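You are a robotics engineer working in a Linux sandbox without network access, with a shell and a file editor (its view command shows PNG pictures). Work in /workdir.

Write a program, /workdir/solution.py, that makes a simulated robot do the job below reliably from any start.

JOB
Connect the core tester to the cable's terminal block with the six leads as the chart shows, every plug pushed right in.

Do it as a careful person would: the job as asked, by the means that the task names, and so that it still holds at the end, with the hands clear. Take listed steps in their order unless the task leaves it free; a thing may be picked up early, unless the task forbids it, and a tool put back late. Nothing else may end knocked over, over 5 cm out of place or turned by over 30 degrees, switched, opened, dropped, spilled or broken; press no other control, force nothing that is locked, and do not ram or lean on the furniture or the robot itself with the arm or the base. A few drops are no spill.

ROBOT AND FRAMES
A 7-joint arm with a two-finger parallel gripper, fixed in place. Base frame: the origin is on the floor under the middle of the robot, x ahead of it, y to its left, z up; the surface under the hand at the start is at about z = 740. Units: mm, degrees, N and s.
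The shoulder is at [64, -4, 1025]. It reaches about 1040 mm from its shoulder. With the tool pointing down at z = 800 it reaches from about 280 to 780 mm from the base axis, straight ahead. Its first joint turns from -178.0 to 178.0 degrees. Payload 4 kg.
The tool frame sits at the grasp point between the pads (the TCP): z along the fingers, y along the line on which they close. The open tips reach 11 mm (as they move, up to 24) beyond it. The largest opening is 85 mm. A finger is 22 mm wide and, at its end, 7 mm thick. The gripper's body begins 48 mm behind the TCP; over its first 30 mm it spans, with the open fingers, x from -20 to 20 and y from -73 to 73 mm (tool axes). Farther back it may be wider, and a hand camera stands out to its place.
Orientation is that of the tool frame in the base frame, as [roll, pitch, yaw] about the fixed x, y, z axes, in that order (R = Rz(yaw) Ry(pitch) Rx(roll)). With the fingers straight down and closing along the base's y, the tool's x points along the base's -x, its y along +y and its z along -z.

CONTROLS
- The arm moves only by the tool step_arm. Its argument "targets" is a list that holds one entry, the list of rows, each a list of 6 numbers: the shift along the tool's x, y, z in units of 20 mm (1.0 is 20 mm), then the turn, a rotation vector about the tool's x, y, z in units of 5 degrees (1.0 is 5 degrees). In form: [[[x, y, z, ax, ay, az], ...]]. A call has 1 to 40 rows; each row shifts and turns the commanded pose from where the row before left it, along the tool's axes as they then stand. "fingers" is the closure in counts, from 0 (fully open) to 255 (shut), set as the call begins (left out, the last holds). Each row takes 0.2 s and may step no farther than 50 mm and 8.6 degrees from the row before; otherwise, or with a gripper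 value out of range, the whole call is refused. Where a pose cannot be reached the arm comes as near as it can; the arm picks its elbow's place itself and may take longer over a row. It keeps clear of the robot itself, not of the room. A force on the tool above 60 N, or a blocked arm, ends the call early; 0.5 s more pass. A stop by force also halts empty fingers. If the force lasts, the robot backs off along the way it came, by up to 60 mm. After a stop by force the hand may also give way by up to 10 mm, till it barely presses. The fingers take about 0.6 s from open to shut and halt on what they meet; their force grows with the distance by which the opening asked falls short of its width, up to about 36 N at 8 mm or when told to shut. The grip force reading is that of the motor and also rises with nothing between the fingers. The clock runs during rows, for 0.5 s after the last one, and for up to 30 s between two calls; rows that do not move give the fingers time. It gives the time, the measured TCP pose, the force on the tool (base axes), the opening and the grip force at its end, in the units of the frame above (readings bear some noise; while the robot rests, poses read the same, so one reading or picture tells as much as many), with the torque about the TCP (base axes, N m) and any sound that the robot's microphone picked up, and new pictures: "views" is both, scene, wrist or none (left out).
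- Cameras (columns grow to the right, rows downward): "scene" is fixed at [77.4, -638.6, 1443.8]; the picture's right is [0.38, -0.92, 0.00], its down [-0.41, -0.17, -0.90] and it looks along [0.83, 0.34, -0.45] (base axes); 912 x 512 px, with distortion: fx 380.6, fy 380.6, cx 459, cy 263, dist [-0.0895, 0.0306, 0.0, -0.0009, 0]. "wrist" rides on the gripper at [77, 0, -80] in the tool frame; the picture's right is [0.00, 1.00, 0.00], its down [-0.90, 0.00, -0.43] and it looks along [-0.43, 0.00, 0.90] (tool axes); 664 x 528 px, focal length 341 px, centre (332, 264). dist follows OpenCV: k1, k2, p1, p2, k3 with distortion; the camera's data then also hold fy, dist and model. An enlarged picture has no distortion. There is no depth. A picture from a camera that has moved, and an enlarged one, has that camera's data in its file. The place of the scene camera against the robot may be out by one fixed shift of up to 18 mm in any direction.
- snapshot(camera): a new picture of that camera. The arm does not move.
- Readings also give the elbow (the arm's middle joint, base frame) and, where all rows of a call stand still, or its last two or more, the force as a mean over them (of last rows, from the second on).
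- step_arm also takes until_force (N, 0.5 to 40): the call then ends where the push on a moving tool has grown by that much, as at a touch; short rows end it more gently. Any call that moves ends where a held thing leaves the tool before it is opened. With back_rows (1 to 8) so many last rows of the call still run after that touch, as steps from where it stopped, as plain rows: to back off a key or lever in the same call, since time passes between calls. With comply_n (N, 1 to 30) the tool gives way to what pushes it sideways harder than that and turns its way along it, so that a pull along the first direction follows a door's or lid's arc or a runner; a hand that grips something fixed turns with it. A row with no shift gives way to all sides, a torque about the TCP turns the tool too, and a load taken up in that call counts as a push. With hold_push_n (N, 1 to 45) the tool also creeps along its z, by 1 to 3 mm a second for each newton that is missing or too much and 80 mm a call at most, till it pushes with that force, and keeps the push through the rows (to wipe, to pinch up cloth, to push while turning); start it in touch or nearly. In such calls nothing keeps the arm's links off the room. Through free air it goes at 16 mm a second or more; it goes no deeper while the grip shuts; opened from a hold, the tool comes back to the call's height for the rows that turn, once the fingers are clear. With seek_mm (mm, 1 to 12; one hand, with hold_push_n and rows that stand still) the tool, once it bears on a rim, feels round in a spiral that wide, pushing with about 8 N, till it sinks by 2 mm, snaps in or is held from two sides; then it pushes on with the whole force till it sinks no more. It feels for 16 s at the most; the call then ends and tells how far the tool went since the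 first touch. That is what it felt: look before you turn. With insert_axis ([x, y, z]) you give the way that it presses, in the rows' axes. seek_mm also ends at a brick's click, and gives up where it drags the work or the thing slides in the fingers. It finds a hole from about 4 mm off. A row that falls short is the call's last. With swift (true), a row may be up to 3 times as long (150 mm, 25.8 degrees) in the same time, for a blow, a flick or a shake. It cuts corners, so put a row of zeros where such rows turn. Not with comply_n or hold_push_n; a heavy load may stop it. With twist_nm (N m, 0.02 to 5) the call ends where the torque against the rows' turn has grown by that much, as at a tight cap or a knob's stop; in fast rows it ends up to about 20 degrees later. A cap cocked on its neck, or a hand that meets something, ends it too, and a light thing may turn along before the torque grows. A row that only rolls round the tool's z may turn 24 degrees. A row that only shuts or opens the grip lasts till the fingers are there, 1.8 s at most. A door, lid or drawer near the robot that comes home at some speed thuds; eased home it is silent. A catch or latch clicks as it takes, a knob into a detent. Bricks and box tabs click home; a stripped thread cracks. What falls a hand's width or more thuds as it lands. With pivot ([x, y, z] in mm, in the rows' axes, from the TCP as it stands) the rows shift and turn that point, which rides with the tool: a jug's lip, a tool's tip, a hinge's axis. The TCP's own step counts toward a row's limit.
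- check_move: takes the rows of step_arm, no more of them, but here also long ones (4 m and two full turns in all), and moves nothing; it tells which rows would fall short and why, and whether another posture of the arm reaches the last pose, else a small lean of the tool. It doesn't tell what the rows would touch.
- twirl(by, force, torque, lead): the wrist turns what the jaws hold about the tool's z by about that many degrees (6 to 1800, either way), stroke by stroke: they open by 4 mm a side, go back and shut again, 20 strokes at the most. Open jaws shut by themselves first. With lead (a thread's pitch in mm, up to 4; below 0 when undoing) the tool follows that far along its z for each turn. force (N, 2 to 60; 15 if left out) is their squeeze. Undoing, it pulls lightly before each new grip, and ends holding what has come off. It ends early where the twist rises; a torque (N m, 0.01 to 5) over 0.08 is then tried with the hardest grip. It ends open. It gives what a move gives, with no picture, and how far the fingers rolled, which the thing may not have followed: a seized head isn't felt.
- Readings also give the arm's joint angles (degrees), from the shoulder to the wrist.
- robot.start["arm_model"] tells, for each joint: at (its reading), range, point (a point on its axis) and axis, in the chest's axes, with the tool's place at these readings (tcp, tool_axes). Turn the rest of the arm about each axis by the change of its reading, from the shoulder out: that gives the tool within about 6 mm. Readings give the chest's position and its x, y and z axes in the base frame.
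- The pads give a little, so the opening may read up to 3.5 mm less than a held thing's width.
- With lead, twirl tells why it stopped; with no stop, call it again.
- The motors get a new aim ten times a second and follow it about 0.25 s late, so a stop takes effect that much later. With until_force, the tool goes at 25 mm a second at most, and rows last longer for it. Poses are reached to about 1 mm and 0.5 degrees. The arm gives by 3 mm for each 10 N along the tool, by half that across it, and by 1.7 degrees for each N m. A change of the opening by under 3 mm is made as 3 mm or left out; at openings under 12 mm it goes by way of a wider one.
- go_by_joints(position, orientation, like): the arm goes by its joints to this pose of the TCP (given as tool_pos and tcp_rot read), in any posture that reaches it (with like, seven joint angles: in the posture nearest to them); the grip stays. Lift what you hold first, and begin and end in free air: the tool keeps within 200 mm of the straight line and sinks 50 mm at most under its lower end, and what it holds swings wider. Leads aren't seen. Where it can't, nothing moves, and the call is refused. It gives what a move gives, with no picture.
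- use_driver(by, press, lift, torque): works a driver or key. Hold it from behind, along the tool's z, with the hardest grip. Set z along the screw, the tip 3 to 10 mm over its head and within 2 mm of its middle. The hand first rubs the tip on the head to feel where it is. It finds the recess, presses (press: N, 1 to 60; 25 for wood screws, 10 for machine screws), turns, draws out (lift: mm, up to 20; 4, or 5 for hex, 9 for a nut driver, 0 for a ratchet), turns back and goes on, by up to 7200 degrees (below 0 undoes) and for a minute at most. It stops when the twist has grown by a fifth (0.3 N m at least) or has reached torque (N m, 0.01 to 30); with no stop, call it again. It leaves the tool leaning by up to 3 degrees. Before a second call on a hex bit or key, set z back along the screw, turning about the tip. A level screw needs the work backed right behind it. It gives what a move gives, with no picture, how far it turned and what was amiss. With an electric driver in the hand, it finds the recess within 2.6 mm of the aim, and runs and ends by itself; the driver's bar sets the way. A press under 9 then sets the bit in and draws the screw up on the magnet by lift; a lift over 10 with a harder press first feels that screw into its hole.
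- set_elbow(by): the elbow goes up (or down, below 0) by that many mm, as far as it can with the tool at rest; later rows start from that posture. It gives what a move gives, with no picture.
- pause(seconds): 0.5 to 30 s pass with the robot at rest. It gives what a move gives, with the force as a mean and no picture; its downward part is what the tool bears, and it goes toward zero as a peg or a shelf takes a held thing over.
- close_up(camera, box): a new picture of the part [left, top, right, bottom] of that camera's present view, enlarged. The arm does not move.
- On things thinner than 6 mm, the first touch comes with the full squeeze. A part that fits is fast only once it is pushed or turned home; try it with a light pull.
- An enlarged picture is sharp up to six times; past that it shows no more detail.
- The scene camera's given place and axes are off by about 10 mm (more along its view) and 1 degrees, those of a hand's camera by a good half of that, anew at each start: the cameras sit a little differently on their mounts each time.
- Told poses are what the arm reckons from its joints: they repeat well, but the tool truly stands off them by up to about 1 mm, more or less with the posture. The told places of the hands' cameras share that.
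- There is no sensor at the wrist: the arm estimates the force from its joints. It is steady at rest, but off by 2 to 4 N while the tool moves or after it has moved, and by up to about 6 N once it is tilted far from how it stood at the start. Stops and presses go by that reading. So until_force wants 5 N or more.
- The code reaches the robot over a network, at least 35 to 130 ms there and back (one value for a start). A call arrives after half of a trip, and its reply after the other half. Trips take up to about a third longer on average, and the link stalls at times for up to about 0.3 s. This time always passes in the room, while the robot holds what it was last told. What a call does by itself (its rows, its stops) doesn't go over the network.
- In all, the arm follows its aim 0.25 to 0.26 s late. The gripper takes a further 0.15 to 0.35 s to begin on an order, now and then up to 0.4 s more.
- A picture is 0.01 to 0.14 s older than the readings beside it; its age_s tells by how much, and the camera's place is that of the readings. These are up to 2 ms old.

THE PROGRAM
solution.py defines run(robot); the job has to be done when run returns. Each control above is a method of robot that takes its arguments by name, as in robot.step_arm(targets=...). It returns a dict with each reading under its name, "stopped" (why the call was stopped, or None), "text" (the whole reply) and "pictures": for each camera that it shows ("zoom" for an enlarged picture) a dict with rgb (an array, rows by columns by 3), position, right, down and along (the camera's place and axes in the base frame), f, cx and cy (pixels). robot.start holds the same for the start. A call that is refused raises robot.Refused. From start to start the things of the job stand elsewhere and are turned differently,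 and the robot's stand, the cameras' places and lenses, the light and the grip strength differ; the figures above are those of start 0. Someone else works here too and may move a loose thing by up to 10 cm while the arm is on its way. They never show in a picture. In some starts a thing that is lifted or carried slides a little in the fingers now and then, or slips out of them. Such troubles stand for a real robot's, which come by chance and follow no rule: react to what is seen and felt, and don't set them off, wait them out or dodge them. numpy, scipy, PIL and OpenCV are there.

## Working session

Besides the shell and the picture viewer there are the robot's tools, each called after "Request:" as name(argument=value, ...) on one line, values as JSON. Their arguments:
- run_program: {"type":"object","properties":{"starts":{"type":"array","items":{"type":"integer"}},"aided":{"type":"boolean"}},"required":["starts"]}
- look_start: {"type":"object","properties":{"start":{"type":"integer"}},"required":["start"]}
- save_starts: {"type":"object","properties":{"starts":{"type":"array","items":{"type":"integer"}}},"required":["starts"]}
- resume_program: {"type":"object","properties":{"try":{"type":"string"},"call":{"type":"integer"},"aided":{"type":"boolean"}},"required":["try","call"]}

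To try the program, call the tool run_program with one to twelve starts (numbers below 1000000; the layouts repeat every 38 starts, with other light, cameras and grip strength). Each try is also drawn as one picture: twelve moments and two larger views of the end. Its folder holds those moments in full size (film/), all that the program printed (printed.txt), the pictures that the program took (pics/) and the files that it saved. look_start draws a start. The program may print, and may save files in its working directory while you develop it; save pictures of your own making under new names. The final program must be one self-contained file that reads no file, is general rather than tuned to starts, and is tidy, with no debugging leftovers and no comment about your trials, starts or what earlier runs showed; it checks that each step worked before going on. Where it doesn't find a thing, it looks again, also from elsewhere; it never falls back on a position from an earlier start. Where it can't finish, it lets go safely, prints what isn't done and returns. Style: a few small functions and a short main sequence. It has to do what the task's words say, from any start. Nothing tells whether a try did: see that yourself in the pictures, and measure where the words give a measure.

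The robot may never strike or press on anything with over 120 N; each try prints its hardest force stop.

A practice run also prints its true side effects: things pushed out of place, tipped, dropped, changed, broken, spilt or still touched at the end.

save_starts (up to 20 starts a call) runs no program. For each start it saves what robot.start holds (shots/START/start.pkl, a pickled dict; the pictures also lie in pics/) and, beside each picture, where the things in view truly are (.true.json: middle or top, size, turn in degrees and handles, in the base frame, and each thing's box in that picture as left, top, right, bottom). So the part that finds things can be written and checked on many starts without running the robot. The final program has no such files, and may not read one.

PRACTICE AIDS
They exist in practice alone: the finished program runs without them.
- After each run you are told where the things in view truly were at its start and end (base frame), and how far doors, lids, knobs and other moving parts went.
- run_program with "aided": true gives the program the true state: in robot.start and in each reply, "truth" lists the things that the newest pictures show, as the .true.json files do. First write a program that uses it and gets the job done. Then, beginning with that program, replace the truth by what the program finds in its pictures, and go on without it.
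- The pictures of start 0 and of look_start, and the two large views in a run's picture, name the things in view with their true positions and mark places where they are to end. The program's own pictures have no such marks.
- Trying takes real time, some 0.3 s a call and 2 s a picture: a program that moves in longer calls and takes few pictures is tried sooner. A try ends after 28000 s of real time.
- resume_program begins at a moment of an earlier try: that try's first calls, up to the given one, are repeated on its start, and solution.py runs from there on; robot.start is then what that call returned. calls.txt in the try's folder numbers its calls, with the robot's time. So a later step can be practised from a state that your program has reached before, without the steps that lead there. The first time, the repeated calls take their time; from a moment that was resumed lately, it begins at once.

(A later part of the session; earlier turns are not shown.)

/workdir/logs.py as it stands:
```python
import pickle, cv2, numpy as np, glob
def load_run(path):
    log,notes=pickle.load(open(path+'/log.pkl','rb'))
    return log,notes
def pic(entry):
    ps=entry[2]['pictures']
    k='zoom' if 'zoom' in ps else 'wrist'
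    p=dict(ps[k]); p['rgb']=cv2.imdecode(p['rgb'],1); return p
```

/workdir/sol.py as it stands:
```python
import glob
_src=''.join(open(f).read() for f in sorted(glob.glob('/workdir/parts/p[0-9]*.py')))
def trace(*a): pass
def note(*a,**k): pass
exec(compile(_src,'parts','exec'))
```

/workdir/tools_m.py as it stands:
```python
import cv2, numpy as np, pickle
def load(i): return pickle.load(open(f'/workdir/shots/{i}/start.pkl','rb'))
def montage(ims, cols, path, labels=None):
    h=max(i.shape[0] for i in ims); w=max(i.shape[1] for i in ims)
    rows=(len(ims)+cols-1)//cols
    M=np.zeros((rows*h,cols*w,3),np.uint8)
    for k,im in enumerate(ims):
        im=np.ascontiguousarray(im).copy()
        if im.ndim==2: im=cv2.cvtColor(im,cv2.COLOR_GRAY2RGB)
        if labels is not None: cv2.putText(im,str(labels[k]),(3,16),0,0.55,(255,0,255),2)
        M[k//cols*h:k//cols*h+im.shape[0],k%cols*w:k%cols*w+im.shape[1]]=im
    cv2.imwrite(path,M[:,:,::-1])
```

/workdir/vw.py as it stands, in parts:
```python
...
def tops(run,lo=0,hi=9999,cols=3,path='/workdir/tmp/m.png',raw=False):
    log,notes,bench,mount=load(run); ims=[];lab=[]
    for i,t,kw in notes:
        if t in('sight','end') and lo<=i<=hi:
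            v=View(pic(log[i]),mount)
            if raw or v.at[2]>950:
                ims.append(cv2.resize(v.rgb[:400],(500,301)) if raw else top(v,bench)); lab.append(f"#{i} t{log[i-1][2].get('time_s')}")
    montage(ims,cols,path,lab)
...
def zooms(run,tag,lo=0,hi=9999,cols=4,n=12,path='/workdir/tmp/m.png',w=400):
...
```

View /workdir/tmp/m.png

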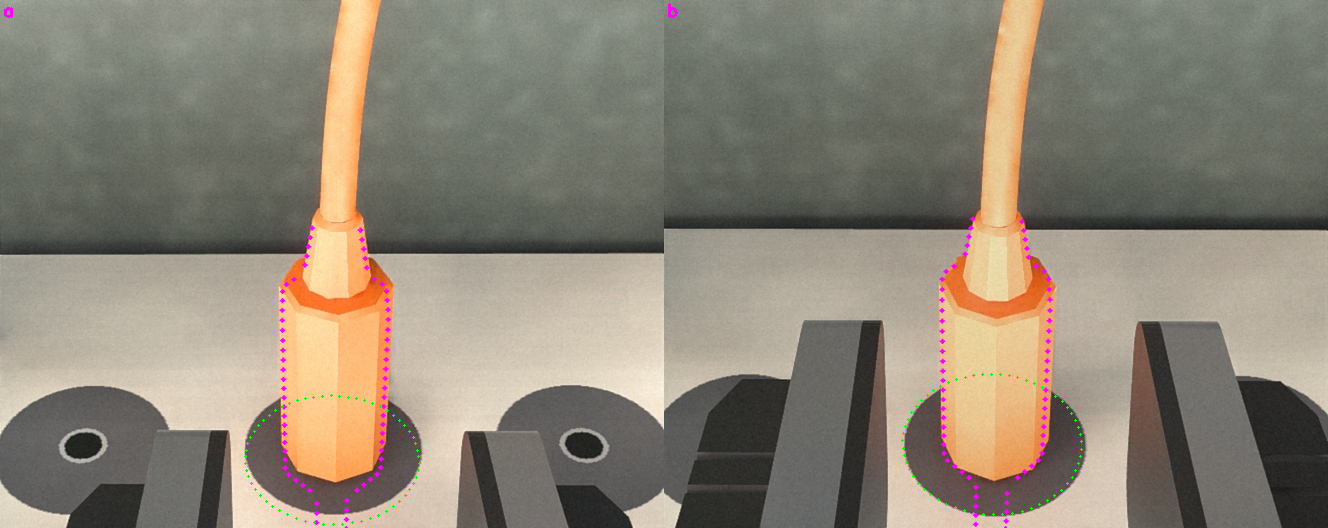

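Request:
run_program(starts=[19,20,21,22,23,24,25,26,27,28,29,30], aided=true)

```text
start 19: the program ran to its end; ended at 570 s after 395 calls; force stops 0; side effects: none; picture: runs/015_start19/film.png
truly, at the start (base frame, mm): red lead middle [530.0, 242.0, 745.0]; red plug middle [647.0, 322.0, 747.0], turned -55.0 degrees; red plug middle [669.0, 291.0, 747.0], turned -55.0 degrees; yellow lead middle [475.0, -512.0, 743.0]; yellow plug middle [588.0, -418.0, 747.0], turned -58.0 degrees; yellow plug middle [608.0, -451.0, 747.0], turned -58.0 degrees; green lead middle [352.0, -189.0, 743.0]; green plug middle [497.0, -214.0, 747.0], turned -107.0 degrees; green plug middle [486.0, -250.0, 747.0], turned -107.0 degrees; blue lead middle [438.0, 383.0, 743.0]; blue plug middle [546.0, 483.0, 747.0], turned -55.0 degrees; blue plug middle [568.0, 452.0, 747.0], turned -55.0 degrees; white lead middle [428.0, -321.0, 743.0]; white plug middle [572.0, -290.0, 747.0], turned -85.0 degrees; white plug middle [575.0, -328.0, 747.0], turned -85.0 degrees; orange lead middle [369.0, 226.0, 743.0]
truly, at the end (base frame, mm): red lead middle [448.0, 63.0, 763.0]; red plug middle [550.0, 195.0, 785.0], turned 91.0 degrees; red plug middle [550.0, -64.0, 785.0], turned 90.0 degrees; yellow lead middle [430.0, 63.0, 759.0]; yellow plug middle [550.0, -31.0, 785.0], turned -90.0 degrees; yellow plug middle [550.0, 162.0, 785.0], turned -90.0 degrees; green lead middle [452.0, -17.0, 761.0]; green plug middle [550.0, -163.0, 785.0], turned -90.0 degrees; green plug middle [550.0, 129.0, 785.0], turned -90.0 degrees; blue lead middle [431.0, -14.0, 764.0]; blue plug middle [550.0, -130.0, 785.0], turned -90.0 degrees; blue plug middle [550.0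, 96.0, 785.0], turned -90.0 degrees; white lead middle [442.0, -66.0, 760.0]; white plug middle [550.0, -196.0, 785.0], turned -90.0 degrees; white plug middle [550.0, 63.0, 785.0], turned -90.0 degrees; orange lead middle [409.0, -39.0, 760.0]
real 729

start 20: the program ran to its end; ended at 543 s after 384 calls; force stops 0; side effects: none; picture: runs/015_start20/film.png
truly, at the start (base frame, mm): red lead middle [510.0, 470.0, 743.0]; red plug middle [657.0, 470.0, 747.0], turned -97.0 degrees; red plug middle [652.0, 432.0, 747.0], turned -97.0 degrees; yellow lead middle [540.0, -341.0, 743.0]; yellow plug middle [654.0, -248.0, 747.0], turned -58.0 degrees; yellow plug middle [674.0, -280.0, 747.0], turned -58.0 degrees; green lead middle [290.0, -148.0, 742.0]; green plug middle [429.0, -100.0, 747.0], turned -78.0 degrees; green plug middle [437.0, -137.0, 747.0], turned -78.0 degrees; blue lead middle [307.0, 503.0, 742.0]; blue plug middle [452.0, 528.0, 747.0], turned -88.0 degrees; blue plug middle [453.0, 490.0, 747.0], turned -88.0 degrees; white lead middle [355.0, -252.0, 743.0]; white plug middle [499.0, -223.0, 747.0], turned -86.0 degrees; white plug middle [502.0, -261.0, 747.0], turned -86.0 degrees; orange lead middle [313.0, 303.0, 742.0]
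truly, at the end (base frame, mm): red lead middle [440.0, 168.0, 766.0]; red plug middle [550.0, 36.0, 785.0], turned -90.0 degrees; red plug middle [550.0, 295.0, 785.0], turned -90.0 degrees; yellow lead middle [426.0, 163.0, 763.0]; yellow plug middle [550.0, 69.0, 785.0], turned -90.0 degrees; yellow plug middle [550.0, 262.0, 785.0], turned -90.0 degrees; green lead middle [454.0, 83.0, 760.0]; green plug middle [550.0, -63.0, 785.0], turned -90.0 degrees; green plug middle [550.0, 229.0, 785.0], turned -90.0 degrees; blue lead middle [418.0, 81.0, 763.0]; blue plug middle [550.0, 196.0, 785.0], turned -90.0 degrees; blue plug middle [550.0, -29.0, 785.0], turned -90.0 degrees; white lead middle [442.0, 34.0, 763.0]; white plug middle [550.0, -96.0, 785.0], turned -90.0 degrees; white plug middle [550.0, 163.0, 785.0], turned -90.0 degrees; orange lead middle [419.0, 63.0, 758.0]
real 677

start 21: the program ran to its end; ended at 495 s after 364 calls; force stops 0; side effects: none; picture: runs/015_start21/film.png
truly, at the start (base frame, mm): red lead middle [88.0, 489.0, 742.0]; red plug middle [172.0, 610.0, 747.0], turned -42.0 degrees; red plug middle [200.0, 585.0, 747.0], turned -42.0 degrees; yellow lead middle [784.0, 120.0, 743.0]; yellow plug middle [793.0, 267.0, 747.0], turned -11.0 degrees; yellow plug middle [831.0, 259.0, 747.0], turned -11.0 degrees; green lead middle [475.0, 82.0, 742.0]; green plug middle [502.0, 224.0, 747.0], turned -18.0 degrees; green plug middle [539.0, 216.0, 747.0], turned -24.0 degrees; blue lead middle [82.0, 726.0, 743.0]; blue plug middle [196.0, 818.0, 747.0], turned -58.0 degrees; blue plug middle [216.0, 786.0, 747.0], turned -58.0 degrees; white lead middle [539.0, 43.0, 743.0]; white plug middle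 [655.0, 141.0, 746.0], turned -53.0 degrees; white plug middle [668.0, 101.0, 746.0], turned -51.0 degrees; orange lead middle [199.0, 535.0, 743.0]
truly, at the end (base frame, mm): red lead middle [373.0, 395.0, 764.0]; red plug middle [540.0, 380.0, 785.0], turned -45.0 degrees; red plug middle [357.0, 563.0, 785.0], turned -45.0 degrees; yellow lead middle [361.0, 382.0, 763.0]; yellow plug middle [516.0, 403.0, 785.0], turned -45.0 degrees; yellow plug middle [380.0, 539.0, 785.0], turned -45.0 degrees; green lead middle [420.0, 329.0, 760.0]; green plug middle [403.0, 516.0, 785.0], turned -45.0 degrees; green plug middle [610.0, 310.0, 785.0], turned -45.0 degrees; blue lead middle [420.0, 329.0, 766.0]; blue plug middle [586.0, 333.0, 785.0], turned -45.0 degrees; blue plug middle [427.0, 493.0, 785.0], turned -45.0 degrees; white lead middle [466.0, 304.0, 763.0]; white plug middle [633.0, 286.0, 785.0], turned -45.0 degrees; white plug middle [450.0, 469.0, 785.0], turned -45.0 degrees; orange lead middle [422.0, 309.0, 761.0]
real 680

start 22: the program ran to its end; ended at 484 s after 350 calls; force stops 0; side effects: none; picture: runs/015_start22/film.png
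truly, at the start (base frame, mm): red lead middle [377.0, 313.0, 743.0]; red plug middle [528.0, 321.0, 747.0], turned -90.0 degrees; red plug middle [517.0, 283.0, 747.0], turned -98.0 degrees; yellow lead middle [505.0, -484.0, 743.0]; yellow plug middle [651.0, -501.0, 747.0], turned -104.0 degrees; yellow plug middle [642.0, -538.0, 747.0], turned -104.0 degrees; green lead middle [296.0, -177.0, 742.0]; green plug middle [442.0, -165.0, 747.0], turned -93.0 degrees; green plug middle [440.0, -202.0, 747.0], turned -93.0 degrees; blue lead middle [440.0, 374.0, 743.0]; blue plug middle [582.0, 412.0, 747.0], turned -83.0 degrees; blue plug middle [587.0, 374.0, 747.0], turned -83.0 degrees; white lead middle [494.0, -384.0, 743.0]; white plug middle [640.0, -366.0, 747.0], turned -90.0 degrees; white plug middle [640.0, -404.0, 747.0], turned -90.0 degrees; orange lead middle [374.0, 218.0, 743.0]
truly, at the end (base frame, mm): red lead middle [441.0, 15.0, 763.0]; red plug middle [550.0, -114.0, 785.0], turned -90.0 degrees; red plug middle [550.0, 145.0, 785.0], turned -90.0 degrees; yellow lead middle [426.0, 16.0, 765.0]; yellow plug middle [550.0, -81.0, 785.0], turned -90.0 degrees; yellow plug middle [550.0, 112.0, 785.0], turned -90.0 degrees; green lead middle [429.0, -66.0, 760.0]; green plug middle [550.0, 79.0, 785.0], turned -90.0 degrees; green plug middle [550.0, -213.0, 785.0], turned -90.0 degrees; blue lead middle [430.0, -65.0, 766.0]; blue plug middle [550.0, -180.0, 785.0], turned -90.0 degrees; blue plug middle [550.0, 46.0, 785.0], turned -90.0 degrees; white lead middle [441.0, -117.0, 764.0]; white plug middle [550.0, -245.0, 785.0], turned -90.0 degrees; white plug middle [550.0, 13.0, 785.0], turned -90.0 degrees; orange lead middle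 [410.0, -86.0, 759.0]
real 614

start 23: the program ran to its end; ended at 536 s after 377 calls; force stops 0; side effects: none; picture: runs/015_start23/film.png
truly, at the start (base frame, mm): red lead middle [333.0, 427.0, 743.0]; red plug middle [478.0, 405.0, 747.0], turned -106.0 degrees; red plug middle [468.0, 368.0, 747.0], turned -106.0 degrees; yellow lead middle [519.0, -423.0, 743.0]; yellow plug middle [653.0, -361.0, 747.0], turned -73.0 degrees; yellow plug middle [664.0, -398.0, 747.0], turned -73.0 degrees; green lead middle [341.0, -258.0, 743.0]; green plug middle [458.0, -170.0, 747.0], turned -60.0 degrees; green plug middle [477.0, -203.0, 747.0], turned -60.0 degrees; blue lead middle [330.0, 555.0, 743.0]; blue plug middle [464.0, 494.0, 747.0], turned -122.0 degrees; blue plug middle [444.0, 462.0, 747.0], turned -122.0 degrees; white lead middle [495.0, -184.0, 745.0]; white plug middle [640.0, -214.0, 747.0], turned -124.0 degrees; white plug middle [618.0, -246.0, 747.0], turned -124.0 degrees; orange lead middle [300.0, 242.0, 742.0]
truly, at the end (base frame, mm): red lead middle [443.0, 115.0, 761.0]; red plug middle [550.0, -14.0, 785.0], turned -90.0 degrees; red plug middle [550.0, 245.0, 785.0], turned -90.0 degrees; yellow lead middle [426.0, 114.0, 764.0]; yellow plug middle [550.0, 19.0, 785.0], turned -90.0 degrees; yellow plug middle [550.0, 212.0, 785.0], turned -90.0 degrees; green lead middle [447.0, 33.0, 770.0]; green plug middle [550.0, -113.0, 785.0], turned -90.0 degrees; green plug middle [550.0, 179.0, 785.0], turned -90.0 degrees; blue lead middle [432.0, 35.0, 762.0]; blue plug middle [550.0, -80.0, 785.0], turned -90.0 degrees; blue plug middle [550.0, 146.0, 785.0], turned -90.0 degrees; white lead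 middle [451.0, -18.0, 767.0]; white plug middle [550.0, 113.0, 785.0], turned 90.0 degrees; white plug middle [550.0, -146.0, 785.0], turned 90.0 degrees; orange lead middle [419.0, 15.0, 757.0]
real 692

start 24: the program ran to its end; ended at 630 s after 439 calls; force stops 0; side effects: none; picture: runs/015_start24/film.png
truly, at the start (base frame, mm): red lead middle [193.0, 615.0, 744.0]; red plug middle [208.0, 760.0, 747.0], turned -13.0 degrees; red plug middle [245.0, 752.0, 747.0], turned -13.0 degrees; yellow lead middle [639.0, 118.0, 743.0]; yellow plug middle [736.0, 229.0, 747.0], turned -49.0 degrees; yellow plug middle [762.0, 200.0, 747.0], turned -49.0 degrees; green lead middle [371.0, 173.0, 743.0]; green plug middle [504.0, 236.0, 747.0], turned -72.0 degrees; green plug middle [516.0, 200.0, 747.0], turned -72.0 degrees; blue lead middle [89.0, 572.0, 743.0]; blue plug middle [98.0, 717.0, 747.0], turned -10.0 degrees; blue plug middle [136.0, 713.0, 747.0], turned -11.0 degrees; white lead middle [533.0, 126.0, 743.0]; white plug middle [665.0, 191.0, 747.0], turned -71.0 degrees; white plug middle [677.0, 155.0, 747.0], turned -72.0 degrees; orange lead middle [120.0, 467.0, 743.0]
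truly, at the end (base frame, mm): red lead middle [307.0, 403.0, 764.0]; red plug middle [469.0, 380.0, 785.0], turned -45.0 degrees; red plug middle [286.0, 562.0, 785.0], turned -45.0 degrees; yellow lead middle [291.0, 380.0, 767.0]; yellow plug middle [446.0, 403.0, 785.0], turned -45.0 degrees; yellow plug middle [309.0, 539.0, 785.0], turned -44.0 degrees; green lead middle [353.0, 326.0, 759.0]; green plug middle [332.0, 516.0, 785.0], turned -45.0 degrees; green plug middle [539.0, 310.0, 785.0], turned -45.0 degrees; blue lead middle [353.0, 330.0, 762.0]; blue plug middle [516.0, 333.0, 785.0], turned -45.0 degrees; blue plug middle [356.0, 493.0, 785.0], turned -45.0 degrees; white lead middle [377.0, 292.0, 769.0]; white plug middle [562.0, 286.0, 785.0], turned 135.0 degrees; white plug middle [379.0, 469.0, 785.0], turned 135.0 degrees; orange lead middle [344.0, 318.0, 762.0]
real 798

start 25: the program ran to its end; ended at 1176 s after 760 calls; force stops 0; side effects: none; picture: runs/015_start25/film.png
truly, at the start (base frame, mm): red lead middle [9.0, 515.0, 743.0]; red plug middle [112.0, 620.0, 747.0], turned -52.0 degrees; red plug middle [135.0, 590.0, 747.0], turned -52.0 degrees; yellow lead middle [574.0, 18.0, 744.0]; yellow plug middle [702.0, 88.0, 747.0], turned -68.0 degrees; yellow plug middle [715.0, 59.0, 747.0], turned -62.0 degrees; green lead middle [652.0, 141.0, 743.0]; green plug middle [670.0, 286.0, 747.0], turned -14.0 degrees; green plug middle [710.0, 279.0, 747.0], turned -15.0 degrees; blue lead middle [-58.0, 599.0, 743.0]; blue plug middle [55.0, 692.0, 747.0], turned -58.0 degrees; blue plug middle [76.0, 660.0, 747.0], turned -58.0 degrees; white lead middle [595.0, 77.0, 744.0]; white plug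 middle [667.0, 206.0, 747.0], turned -39.0 degrees; white plug middle [697.0, 182.0, 747.0], turned -37.0 degrees; orange lead middle [148.0, 446.0, 743.0]
truly, at the end (base frame, mm): red lead middle [303.0, 396.0, 759.0]; red plug middle [469.0, 380.0, 785.0], turned -45.0 degrees; yellow lead middle [339.0, 371.0, 771.0]; yellow plug middle [446.0, 403.0, 785.0], turned -45.0 degrees; green lead middle [436.0, 258.0, 749.0]; green plug middle [581.0, 240.0, 746.0], turned 81.0 degrees; green plug middle [575.0, 222.0, 746.0], turned 80.0 degrees; blue lead middle [353.0, 332.0, 759.0]; blue plug middle [516.0, 333.0, 785.0], turned -45.0 degrees; white lead middle [430.0, 268.0, 757.0]; white plug middle [568.0, 257.0, 746.0], turned -80.0 degrees; white plug middle [562.0, 286.0, 785.0], turned -46.0 degrees; orange lead middle [353.0, 311.0, 756.0]; orange plug middle [492.0, 356.0, 785.0], turned -45.0 degrees; orange plug middle [403.0, 446.0, 785.0], turned -45.0 degrees
Stopped: too many attempts failed
Not done: the green lead is not right in socket 3 of the tester.
Not done: the green lead is not right in terminal EARTH.
Not done: the white lead is not right in socket 5 of the tester.
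real 1290

start 26: the program ran to its end; ended at 542 s after 377 calls; force stops 0; side effects: none; picture: runs/015_start26/film.png
truly, at the start (base frame, mm): red lead middle [392.0, 550.0, 744.0]; red plug middle [533.0, 504.0, 747.0], turned -107.0 degrees; red plug middle [518.0, 483.0, 747.0], turned -109.0 degrees; yellow lead middle [544.0, -310.0, 743.0]; yellow plug middle [691.0, -304.0, 747.0], turned -95.0 degrees; yellow plug middle [688.0, -342.0, 747.0], turned -95.0 degrees; green lead middle [396.0, -107.0, 743.0]; green plug middle [526.0, -40.0, 747.0], turned -70.0 degrees; green plug middle [539.0, -76.0, 747.0], turned -70.0 degrees; blue lead middle [480.0, 574.0, 743.0]; blue plug middle [624.0, 613.0, 747.0], turned -83.0 degrees; blue plug middle [626.0, 576.0, 747.0], turned -83.0 degrees; white lead middle [522.0, -193.0, 743.0]; white plug middle [663.0, -151.0, 747.0], turned -81.0 degrees; white plug middle [669.0, -189.0, 747.0], turned -81.0 degrees; orange lead middle [401.0, 344.0, 743.0]
truly, at the end (base frame, mm): red lead middle [492.0, 216.0, 763.0]; red plug middle [600.0, 87.0, 785.0], turned -90.0 degrees; red plug middle [600.0, 345.0, 785.0], turned -90.0 degrees; yellow lead middle [476.0, 216.0, 765.0]; yellow plug middle [600.0, 120.0, 785.0], turned -90.0 degrees; yellow plug middle [600.0, 313.0, 785.0], turned -90.0 degrees; green lead middle [480.0, 133.0, 758.0]; green plug middle [600.0, 279.0, 785.0], turned -90.0 degrees; green plug middle [600.0, -12.0, 785.0], turned -90.0 degrees; blue lead middle [480.0, 138.0, 765.0]; blue plug middle [600.0, 21.0, 785.0], turned -90.0 degrees; blue plug middle [600.0, 246.0, 785.0], turned -90.0 degrees; white lead middle [491.0, 84.0, 764.0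]; white plug middle [600.0, -45.0, 785.0], turned -90.0 degrees; white plug middle [600.0, 213.0, 785.0], turned -90.0 degrees; orange lead middle [469.0, 116.0, 758.0]
real 683

start 27: the program ran to its end; ended at 508 s after 358 calls; force stops 0; side effects: none; picture: runs/015_start27/film.png
truly, at the start (base frame, mm): red lead middle [29.0, 602.0, 743.0]; red plug middle [125.0, 714.0, 747.0], turned -48.0 degrees; red plug middle [150.0, 686.0, 747.0], turned -48.0 degrees; yellow lead middle [641.0, 147.0, 743.0]; yellow plug middle [773.0, 215.0, 747.0], turned -81.0 degrees; yellow plug middle [779.0, 177.0, 747.0], turned -81.0 degrees; green lead middle [470.0, 143.0, 743.0]; green plug middle [545.0, 260.0, 747.0], turned -44.0 degrees; green plug middle [579.0, 250.0, 747.0], turned -45.0 degrees; blue lead middle [54.0, 703.0, 743.0]; blue plug middle [119.0, 828.0, 747.0], turned -22.0 degrees; blue plug middle [154.0, 814.0, 747.0], turned -22.0 degrees; white lead middle [514.0, 129.0, 744.0]; white plug middle [634.0, 218.0, 746.0], turned -59.0 degrees; white plug middle [646.0, 184.0, 746.0], turned -59.0 degrees; orange lead middle [137.0, 647.0, 743.0]
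truly, at the end (base frame, mm): red lead middle [266.0, 430.0, 762.0]; red plug middle [434.0, 415.0, 785.0], turned -45.0 degrees; red plug middle [250.0, 598.0, 785.0], turned -45.0 degrees; yellow lead middle [256.0, 417.0, 764.0]; yellow plug middle [410.0, 438.0, 785.0], turned -45.0 degrees; yellow plug middle [274.0, 575.0, 785.0], turned -45.0 degrees; green lead middle [338.0, 377.0, 759.0]; green plug middle [504.0, 345.0, 785.0], turned -45.0 degrees; green plug middle [297.0, 551.0, 785.0], turned -44.0 degrees; blue lead middle [317.0, 363.0, 765.0]; blue plug middle [480.0, 368.0, 785.0], turned -45.0 degrees; blue plug middle [320.0, 528.0, 785.0], turned -45.0 degrees; white lead middle [357.0, 353.0, 764.0]; white plug middle [344.0, 505.0, 785.0], turned -45.0 degrees; white plug middle [527.0, 322.0, 785.0], turned -45.0 degrees; orange lead middle [333.0, 352.0, 760.0]
real 661

start 28: the program ran to its end; ended at 1365 s after 933 calls; force stops 1, the hardest at 64 N; side effects: none; picture: runs/015_start28/film.png
truly, at the start (base frame, mm): red lead middle [501.0, 340.0, 743.0]; red plug middle [647.0, 357.0, 747.0], turned -90.0 degrees; red plug middle [647.0, 319.0, 747.0], turned -90.0 degrees; yellow lead middle [295.0, -420.0, 742.0]; yellow plug middle [442.0, -423.0, 747.0], turned -98.0 degrees; yellow plug middle [436.0, -461.0, 747.0], turned -98.0 degrees; green lead middle [549.0, -233.0, 743.0]; green plug middle [696.0, -256.0, 747.0], turned -122.0 degrees; green plug middle [676.0, -288.0, 747.0], turned -122.0 degrees; blue lead middle [526.0, 477.0, 743.0]; blue plug middle [672.0, 485.0, 747.0], turned -94.0 degrees; blue plug middle [670.0, 447.0, 747.0], turned -94.0 degrees; white lead middle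 [473.0, -384.0, 743.0]; white plug middle [617.0, -355.0, 747.0], turned -86.0 degrees; white plug middle [619.0, -393.0, 747.0], turned -86.0 degrees; orange lead middle [361.0, 314.0, 743.0]
truly, at the end (base frame, mm): red lead middle [441.0, 67.0, 763.0]; red plug middle [550.0, -64.0, 785.0], turned -90.0 degrees; yellow lead middle [429.0, 66.0, 764.0]; yellow plug middle [550.0, -31.0, 785.0], turned -90.0 degrees; green lead middle [441.0, -23.0, 775.0]; green plug middle [550.0, -162.0, 785.0], turned -90.0 degrees; green plug middle [550.0, 129.0, 785.0], turned -89.0 degrees; blue lead middle [431.0, -10.0, 767.0]; blue plug middle [550.0, -130.0, 785.0], turned -90.0 degrees; blue plug middle [550.0, 96.0, 785.0], turned -90.0 degrees; white lead middle [443.0, -67.0, 764.0]; white plug middle [550.0, -195.0, 785.0], turned -90.0 degrees; white plug middle [550.0, 63.0, 785.0], turned -90.0 degrees; orange lead middle [419.0, -25.0, 761.0]; orange plug middle [550.0, -97.0, 785.0], turned -90.0 degrees; orange plug middle [550.0, 30.0, 785.0], turned -90.0 degrees
real 1966

start 29: the program ran to its end; ended at 478 s after 355 calls; force stops 0; side effects: none; picture: runs/015_start29/film.png
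truly, at the start (base frame, mm): red lead middle [36.0, 482.0, 743.0]; red plug middle [56.0, 628.0, 747.0], turned -15.0 degrees; red plug middle [92.0, 618.0, 747.0], turned -15.0 degrees; yellow lead middle [707.0, 20.0, 743.0]; yellow plug middle [714.0, 167.0, 747.0], turned -10.0 degrees; yellow plug middle [752.0, 160.0, 747.0], turned -10.0 degrees; green lead middle [415.0, 106.0, 743.0]; green plug middle [436.0, 252.0, 747.0], turned -16.0 degrees; green plug middle [473.0, 241.0, 747.0], turned -16.0 degrees; blue lead middle [-27.0, 655.0, 743.0]; blue plug middle [49.0, 781.0, 747.0], turned -39.0 degrees; blue plug middle [79.0, 757.0, 747.0], turned -39.0 degrees; white lead middle [588.0, 154.0, 743.0]; white plug middle [666.0, 278.0, 747.0], turned -39.0 degrees; white plug middle [695.0, 254.0, 747.0], turned -39.0 degrees; orange lead middle [156.0, 391.0, 743.0]
truly, at the end (base frame, mm): red lead middle [268.0, 431.0, 764.0]; red plug middle [434.0, 415.0, 785.0], turned -45.0 degrees; red plug middle [251.0, 598.0, 785.0], turned -45.0 degrees; yellow lead middle [255.0, 418.0, 764.0]; yellow plug middle [410.0, 438.0, 785.0], turned -45.0 degrees; yellow plug middle [274.0, 575.0, 785.0], turned -45.0 degrees; green lead middle [316.0, 362.0, 762.0]; green plug middle [297.0, 551.0, 785.0], turned -45.0 degrees; green plug middle [504.0, 345.0, 785.0], turned -45.0 degrees; blue lead middle [316.0, 364.0, 767.0]; blue plug middle [480.0, 368.0, 785.0], turned -45.0 degrees; blue plug middle [321.0, 528.0, 785.0], turned -45.0 degrees; white lead middle [359.0, 334.0, 765.0]; white plug middle [527.0, 321.0, 785.0], turned -45.0 degrees; white plug middle [344.0, 504.0, 785.0], turned -45.0 degrees; orange lead middle [313.0, 338.0,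 757.0]
real 591

start 30: the program ran to its end; ended at 528 s after 360 calls; force stops 0; side effects: none; picture: runs/015_start30/film.png
truly, at the start (base frame, mm): red lead middle [124.0, 628.0, 743.0]; red plug middle [226.0, 736.0, 747.0], turned -52.0 degrees; red plug middle [248.0, 701.0, 747.0], turned -43.0 degrees; yellow lead middle [748.0, 5.0, 743.0]; yellow plug middle [774.0, 149.0, 747.0], turned -18.0 degrees; yellow plug middle [811.0, 138.0, 747.0], turned -18.0 degrees; green lead middle [466.0, 93.0, 742.0]; green plug middle [540.0, 220.0, 747.0], turned -38.0 degrees; green plug middle [570.0, 197.0, 747.0], turned -38.0 degrees; blue lead middle [92.0, 566.0, 744.0]; blue plug middle [103.0, 714.0, 747.0], turned -12.0 degrees; blue plug middle [137.0, 704.0, 747.0], turned -11.0 degrees; white lead middle [645.0, 176.0, 743.0]; white plug middle [723.0, 301.0, 747.0], turned -39.0 degrees; white plug middle [752.0, 276.0, 747.0], turned -40.0 degrees; orange lead middle [220.0, 349.0, 742.0]
truly, at the end (base frame, mm): red lead middle [358.0, 435.0, 768.0]; red plug middle [321.0, 598.0, 785.0], turned -45.0 degrees; red plug middle [504.0, 415.0, 785.0], turned -45.0 degrees; yellow lead middle [326.0, 417.0, 765.0]; yellow plug middle [481.0, 438.0, 785.0], turned -45.0 degrees; yellow plug middle [344.0, 575.0, 785.0], turned -45.0 degrees; green lead middle [400.0, 375.0, 763.0]; green plug middle [574.0, 345.0, 785.0], turned -45.0 degrees; green plug middle [368.0, 551.0, 785.0], turned -45.0 degrees; blue lead middle [385.0, 366.0, 764.0]; blue plug middle [551.0, 368.0, 785.0], turned -45.0 degrees; blue plug middle [391.0, 528.0, 785.0], turned -45.0 degrees; white lead middle [429.0, 336.0, 763.0];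 white plug middle [598.0, 322.0, 785.0], turned -45.0 degrees; white plug middle [415.0, 505.0, 785.0], turned -45.0 degrees; orange lead middle [375.0, 354.0, 759.0]
real 686
```

```bash
cd /workdir; python3 sm.py '015_*' | cut -c1-900
```

```text
19 (L19) n=10 u=-9.6..-9.4 off=0.6 g1 g0 w1 w0 stop#127 y1 y0 Tr Tr r0 Tr r1 o1 o0 b0 b1 RECHECK
20 (L20) n=10 u=-9.8..-9.7 off=0.8 g1 g0 o0 o1 w1 w0 y1 y0 Tb b0 Tb b1 r0 r1 RECHECK
21 (L21) n=10 u=-10.5..-9.6 off=0.9 g0 g1 w1 w0 o0 o1 r0 r1 y1 y0 b0 stop#304 MISS b1 RECHECK RECHECK RECHECK
22 (L22) n=10 u=-9.9..-9.6 off=1.4 g0 g1 o1 o0 r0 r1 w1 w0 b0 b1 y1 y0
23 (L23) n=10 u=-10.6..-9.8 off=0.5 o0 o1 r0 r1 b0 b1 Tw Tw w1 w0 g1 g0 y1 y0
24 (L24) n=10 u=-11.1..-10.2 off=0.8 g0 g1 b0 b1 r0 stop#149 SLID MISS r1 o0 o1 Tw Tw Tw w1 Tw w0 y1 y0 PRESS stop#425 RECHECK
25 (L25) n=10 u=-46.1..-9.1 off=94.1 o0 SLID stop#51 SLID MISS stop#59 MISS stop#67 MISS Foh o0 o1 r0 r1 b0 b1 y1 SLID y0 SLID Fy y0 NOTOWw Tw w1 Tw stop#377 NOTOWw NOTOWw NOTOWw NOTOWw NOTOWw NOTOWw NOTOWw NOTOWw NOTOWw NOTOWw NOTOWw NOTOWw NOTOWw NOTOWw NOTOWw NOTOWw NOTOWw NOTOWw NOTOWw NOTOWw NOTOWw NOTOWw NOTOWw NOTOWw NOTOWw NOTOWw NOTOWw NOTOWw NOTOWw NOTOWw NOTOWw NOTOWw NOTOWw NOTOWw NOTOWw NOTOWw NOTOWw NOTOWw NOTOWw NOTOWw NOTOWw NOTOWw NOTOWw NOTOWw NOTOWw NOTOWw
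26 (L26) n=10 u=-10.1..-9.8 off=0.7 g0 g1 o0 o1 MISS stop#131 MISS w1 w0 Tr r0 r1 b0 b1 y1 y0
27 (L27) n=10 u=-10.2..-8.8 off=0.6 g1 g0 o0 o1 r0 r1 w0 w1 b0 b1 y1 y0 RECHECK
28 (L28) n=10 u=-11.4..-10.3 off=2.5 o1 SLID stop#54 MISS SLID Foh o0 stop#81 MISS SLID o1 SLID stop#115 SLID MISS Foh o1 stop#141 r0 r1 SLID stop#194 SLID MISS stop#202 MISS stop#210 MISS Frh stop#215 r1 w1 SLID stop#258 MISS stop#266 MISS SLID stop#274 SLID MISS Fwh y1 stop#297 SLID MISS Fyh y1 stop#320 MISS Ty y0 SLID stop#364 SLID MISS Fy y0 SLID stop#400 MISS stop#408 MISS stop#416 MISS Fyh y0 SLID stop#439 MISS stop#447 MISS stop#455 MISS Fyh y0 stop#478 SLID MISS Tw w1 stop#524 MISS stop#532 MISS w0 SLID stop#567 MISS stop#575 MISS stop#583 MISS Fwh w0 Tg stop#632 b0 b1 SLID stop#679 MISS stop#687 MISS stop#695 MISS Fbh b1 SLID stop#720 MISS stop#728 MISS stop#736 MISS Fbh b1 Tg g1 SLID stop#802 MISS stop#810 MISS stop#818 MISS Fgh g1 stop#843 MISS g0 SLID stop#876 MISS stop#884 MISS stop#892 MISS Fgh stop#897 g0 RECHECK
29 (L29) n=10 u=-9.6..-8.0 off=0.5 o1 o0 g0 g1 r0 r1 w1 w0 b0 b1 y1 y0
30 (L30) n=10 u=-10.4..-9.6 off=0.5 o1 o0 g1 g0 w1 w0 b0 b1 r0 Tr r1 y1 y0
```

View /workdir/runs/015_start25/film.png

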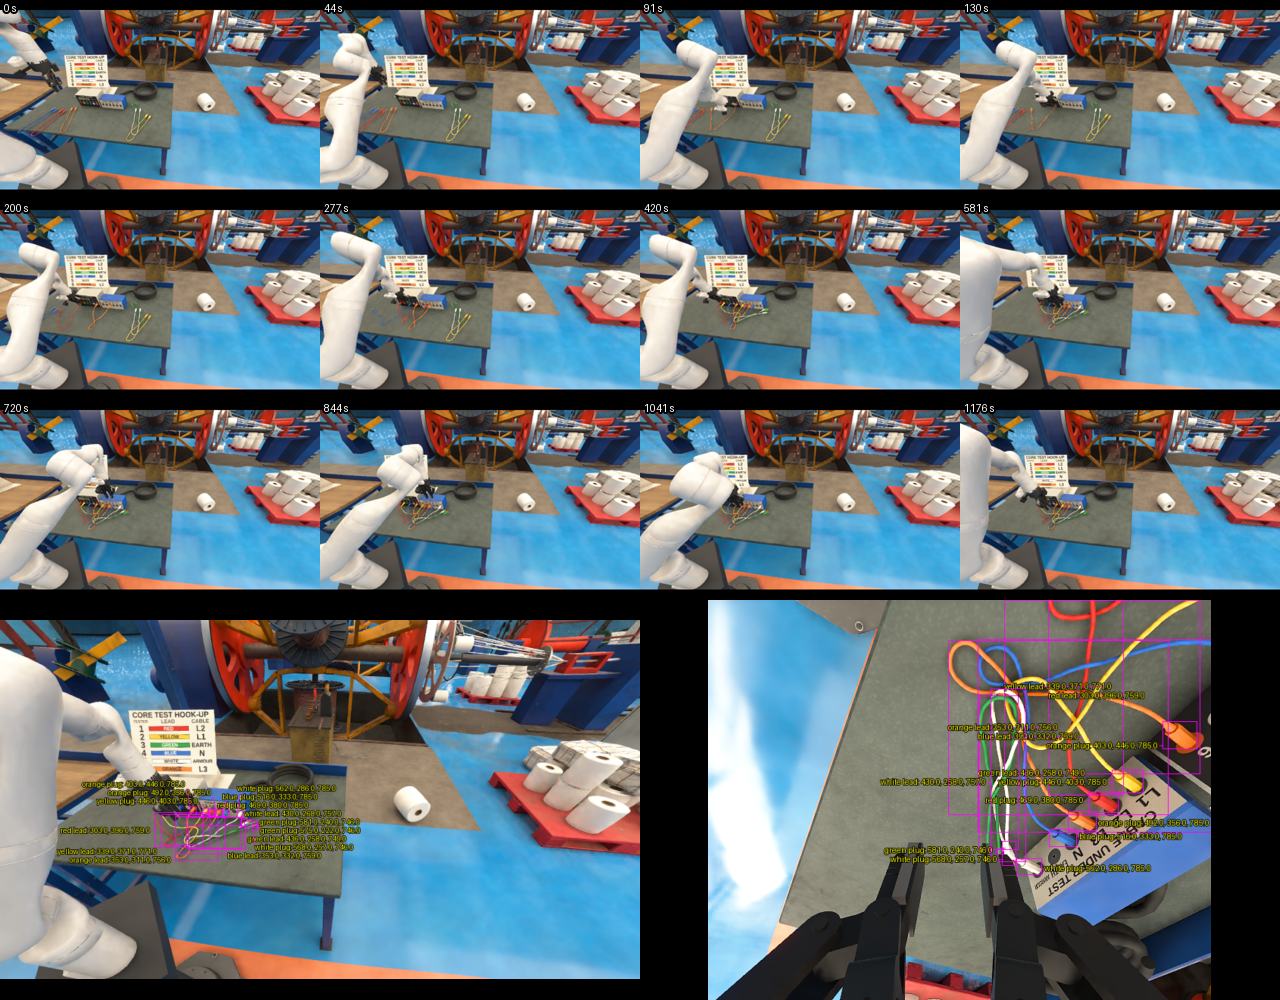

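```bash
cd /workdir && grep -E '^(next|tow|no tow|connect|FAILED)|stopped' runs/015_start25/trace.txt | sed 's/  */ /g' | cut -c1-170 | sed -n '22,44p'; python3 -c "
from vw import *
tops('015_start25',305,400,raw=True,cols=3)"
```

```text
connect yellow 0
FAILED yellow gone
next yellow [-62. 116. 7.] 21 t 390.7
connect yellow 0
next white [ -9. -221. 7.] -46 t 424.4
no tow for white
next white [ -42. -243. 7.] -68 t 438.5
tow white [ -42. -243. 7.] by [ -34. -266. 25.] to [-135. -265. 33.] lands [-154. -247. 25.]
next white [-140. -258. 7.] -91 t 464.9
connect white 1
next white [ -34. -213. 7.] -31 t 501.8
tow white [ -34. -213. 7.] by [ -80. -155. 27.] to [-195. -160. 35.] lands [-156. -218. 27.]
 #377 t525.8 n16 [484.2, 256.2, 808.9] [179.7, 19.0, 168.6] F [6.8, 0.5, -4.4] w 2.4 J [19, 42, -32, 109, -116, -40, -105] stopped in row 4: the force on the tool changed
next white [ -28. -219. 8.] -35 t 535.1
no tow for white
next white [ -26. -219. 7.] -35 t 547.6
no tow for white
next white [ -26. -219. 8.] -34 t 561.3
no tow for white
next white [ -26. -219. 8.] -34 t 576.0
no tow for white
next white [ -26. -219. 7.] -35 t 589.8
no tow for white
```

View /workdir/tmp/m.png

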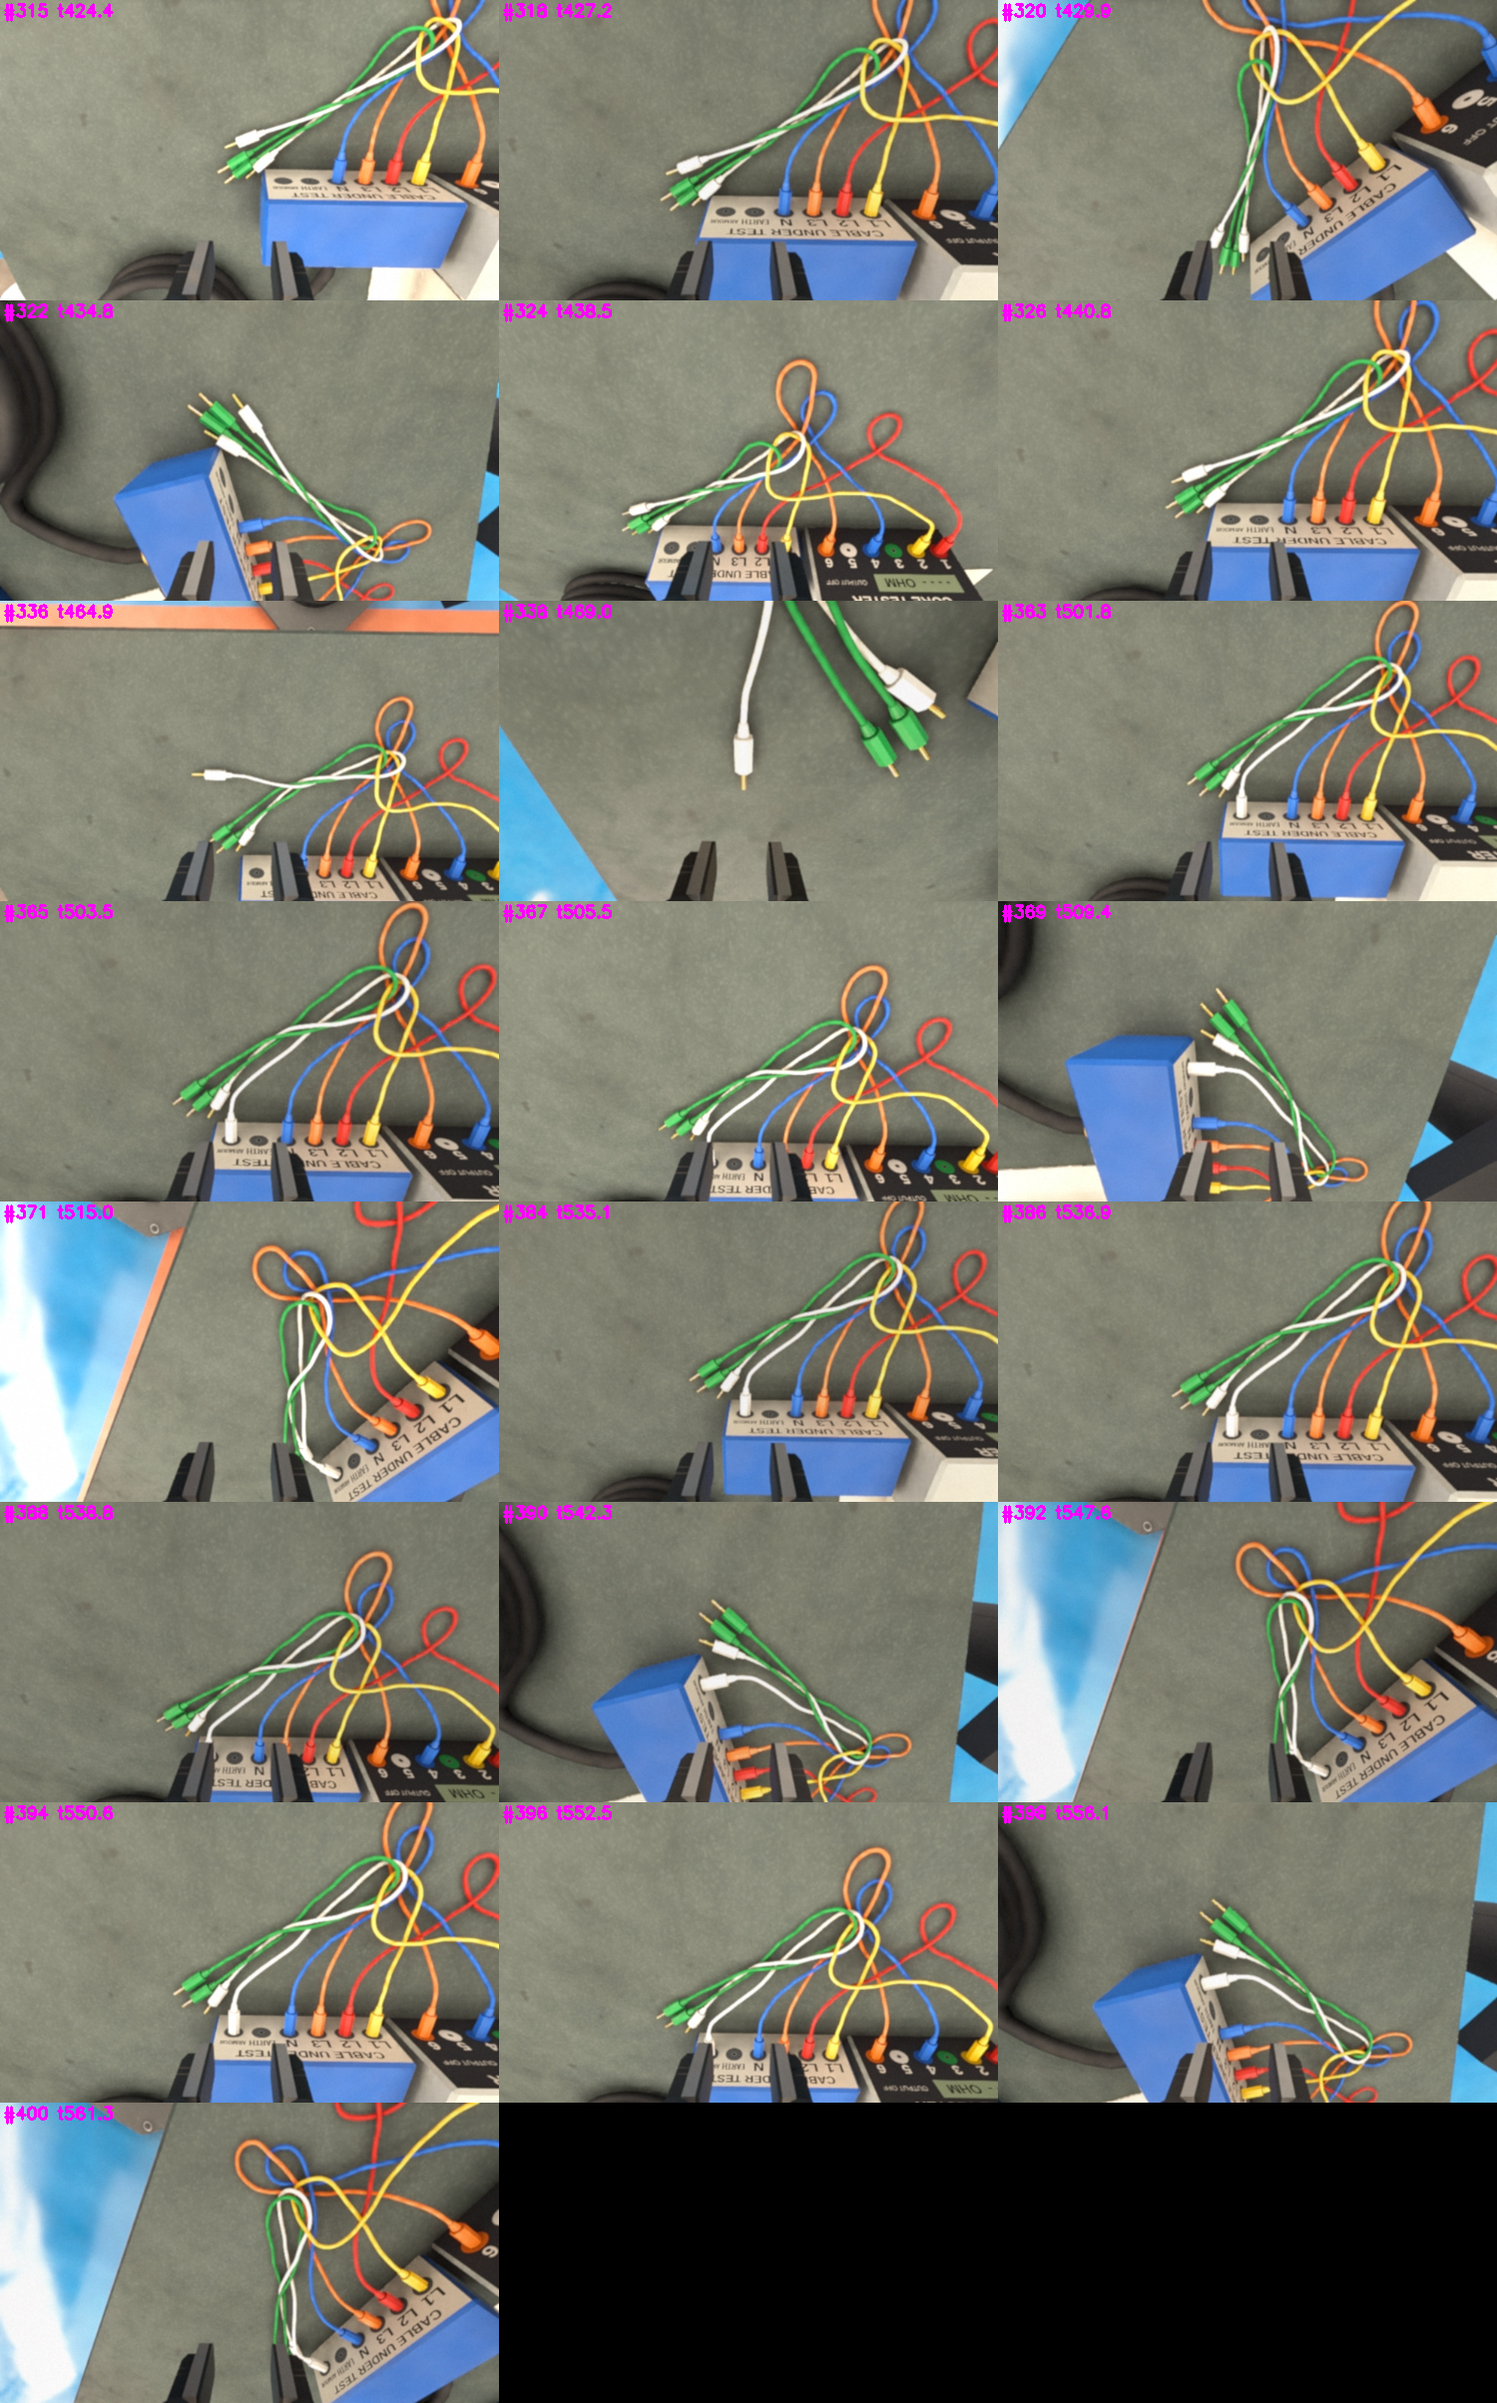

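```bash
cd /workdir && grep calibrated runs/015_start28/trace.txt | cut -c1-250; grep -E '^(connect|MISS|FAILED|   held|   hole|   in )' runs/015_start28/trace.txt | sed 's/  */ /g' | head -48 | cut -c1-110; python3 -c "
from vw import *
zooms('015_start28','held',40,200,cols=4,n=12)"
```

```text
calibrated 52 0.22 [-8.12  0.36  4.17  0.38  0.65  0.17] [Panel(at=array([560.43975054, 110.93738227, 785.        ]), heading=np.float64(0.07037637698629041)), Panel(at=array([ 561.35599576, -114.99327447,  785.        ]), heading=np.float64(-0.03350
connect orange 1
 held [-0.1 -1.1 -0.2] p -1.3 fit 0.47 slid [-0. -1. 2.8] -23.8 0.54 SLID
 hole 1.04 right 0.2 down 0.5
 in [-1.6 1.2 -0.6]
 held [ 0.2 -0. 0.2] p -2.0 fit 0.49 slid [-2.8 -0.8 1.2] 13.2 0.49 
MISS
 held [ 0.2 -0.2 0. ] p 0.5 fit 0.47 slid [ 6.1 -0.2 -0.4] 0.0 0.54 SLID
 hole 0.38 right -0.2 down 0.2
FAILED orange held
connect orange 0
 held [ 0.3 -0.8 -0.1] p -2.4 fit 0.43 slid [7.9 0.2 0.5] 0.2 0.49 
 hole 0.93 right 0.5 down 0.0
 in [ 0.2 0.9 -0.4]
 held [ 0.5 -0. 0.1] p 1.5 fit 0.53 slid [-0.7 -0.2 1. ] 1.8 0.53 
MISS
 held [-0.3 -1.1 -0.2] p -0.6 fit 0.55 slid [-0.1 -1.4 -0.5] -0.2 0.71 SLID
 hole 0.94 right 0.4 down 0.1
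 in [5.4 0.1 0. ]
connect orange 1
 held [ 0.8 -0.4 0.2] p 2.4 fit 0.36 slid [-0.4 -1.2 1.2] -11.6 0.49 SLID
 hole 1.1 right 0.1 down 0.5
 in [ 2.2 -0.5 -2.2]
 held [-1.1 -0.2 -0.4] p 5.0 fit 0.55 slid [2.8 0.1 0.9] -13.4 0.61 SLID
MISS
 held [ 0.4 -0.2 -0.2] p -1.8 fit 0.57 slid [ 2.6 -0.1 -0.6] -1.0 0.56 
 hole 0.28 right 0.1 down 0.0
FAILED orange held
connect orange 1
 held [-1.1 -1.5 -0.3] p 3.5 fit 0.6 slid [ 0.4 -1.2 1.4] -14.6 0.61 
 hole 0.94 right 0.3 down 0.5
 in [ 4.9 -0.2 1. ]
connect red 0
 held [-0.1 -1.3 -0.5] p -1.6 fit 0.51 slid [-0.2 -1.6 0.9] 8.7 0.44 
 hole 0.96 right 0.3 down 0.1
 in [ 7. -0. -0.3]
connect red 1
 held [ 0. -1.4 -0.3] p -0.7 fit 0.51 slid [ 0.3 -1.4 1.4] -14.8 0.63 SLID
 hole 1.08 right 0.3 down 0.5
 in [-1.3 0.4 -0.5]
 held [-0.5 -0.4 -0.6] p 5.1 fit 0.57 slid [ 2.9 0.3 -0.4] -4.9 0.66 SLID
MISS
 held [ 0.1 -0.1 -0.1] p -0.7 fit 0.64 slid [ 0.1 -0.1 -0.1] -0.8 0.65 
 hole 0.41 right -0.2 down 0.4
 in [ 0.6 -0.3 -1. ]
 held [-0.1 0.4 -0.1] p 0.2 fit 0.64 slid [-0.1 0.4 -0.1] 0.2 0.64 
MISS
 held [ 0.1 -0. -0.1] p -0.2 fit 0.64 slid [ 0.1 -0.1 -0.1] -0.2 0.63 
 hole 0.36 right -0.2 down 0.6
```

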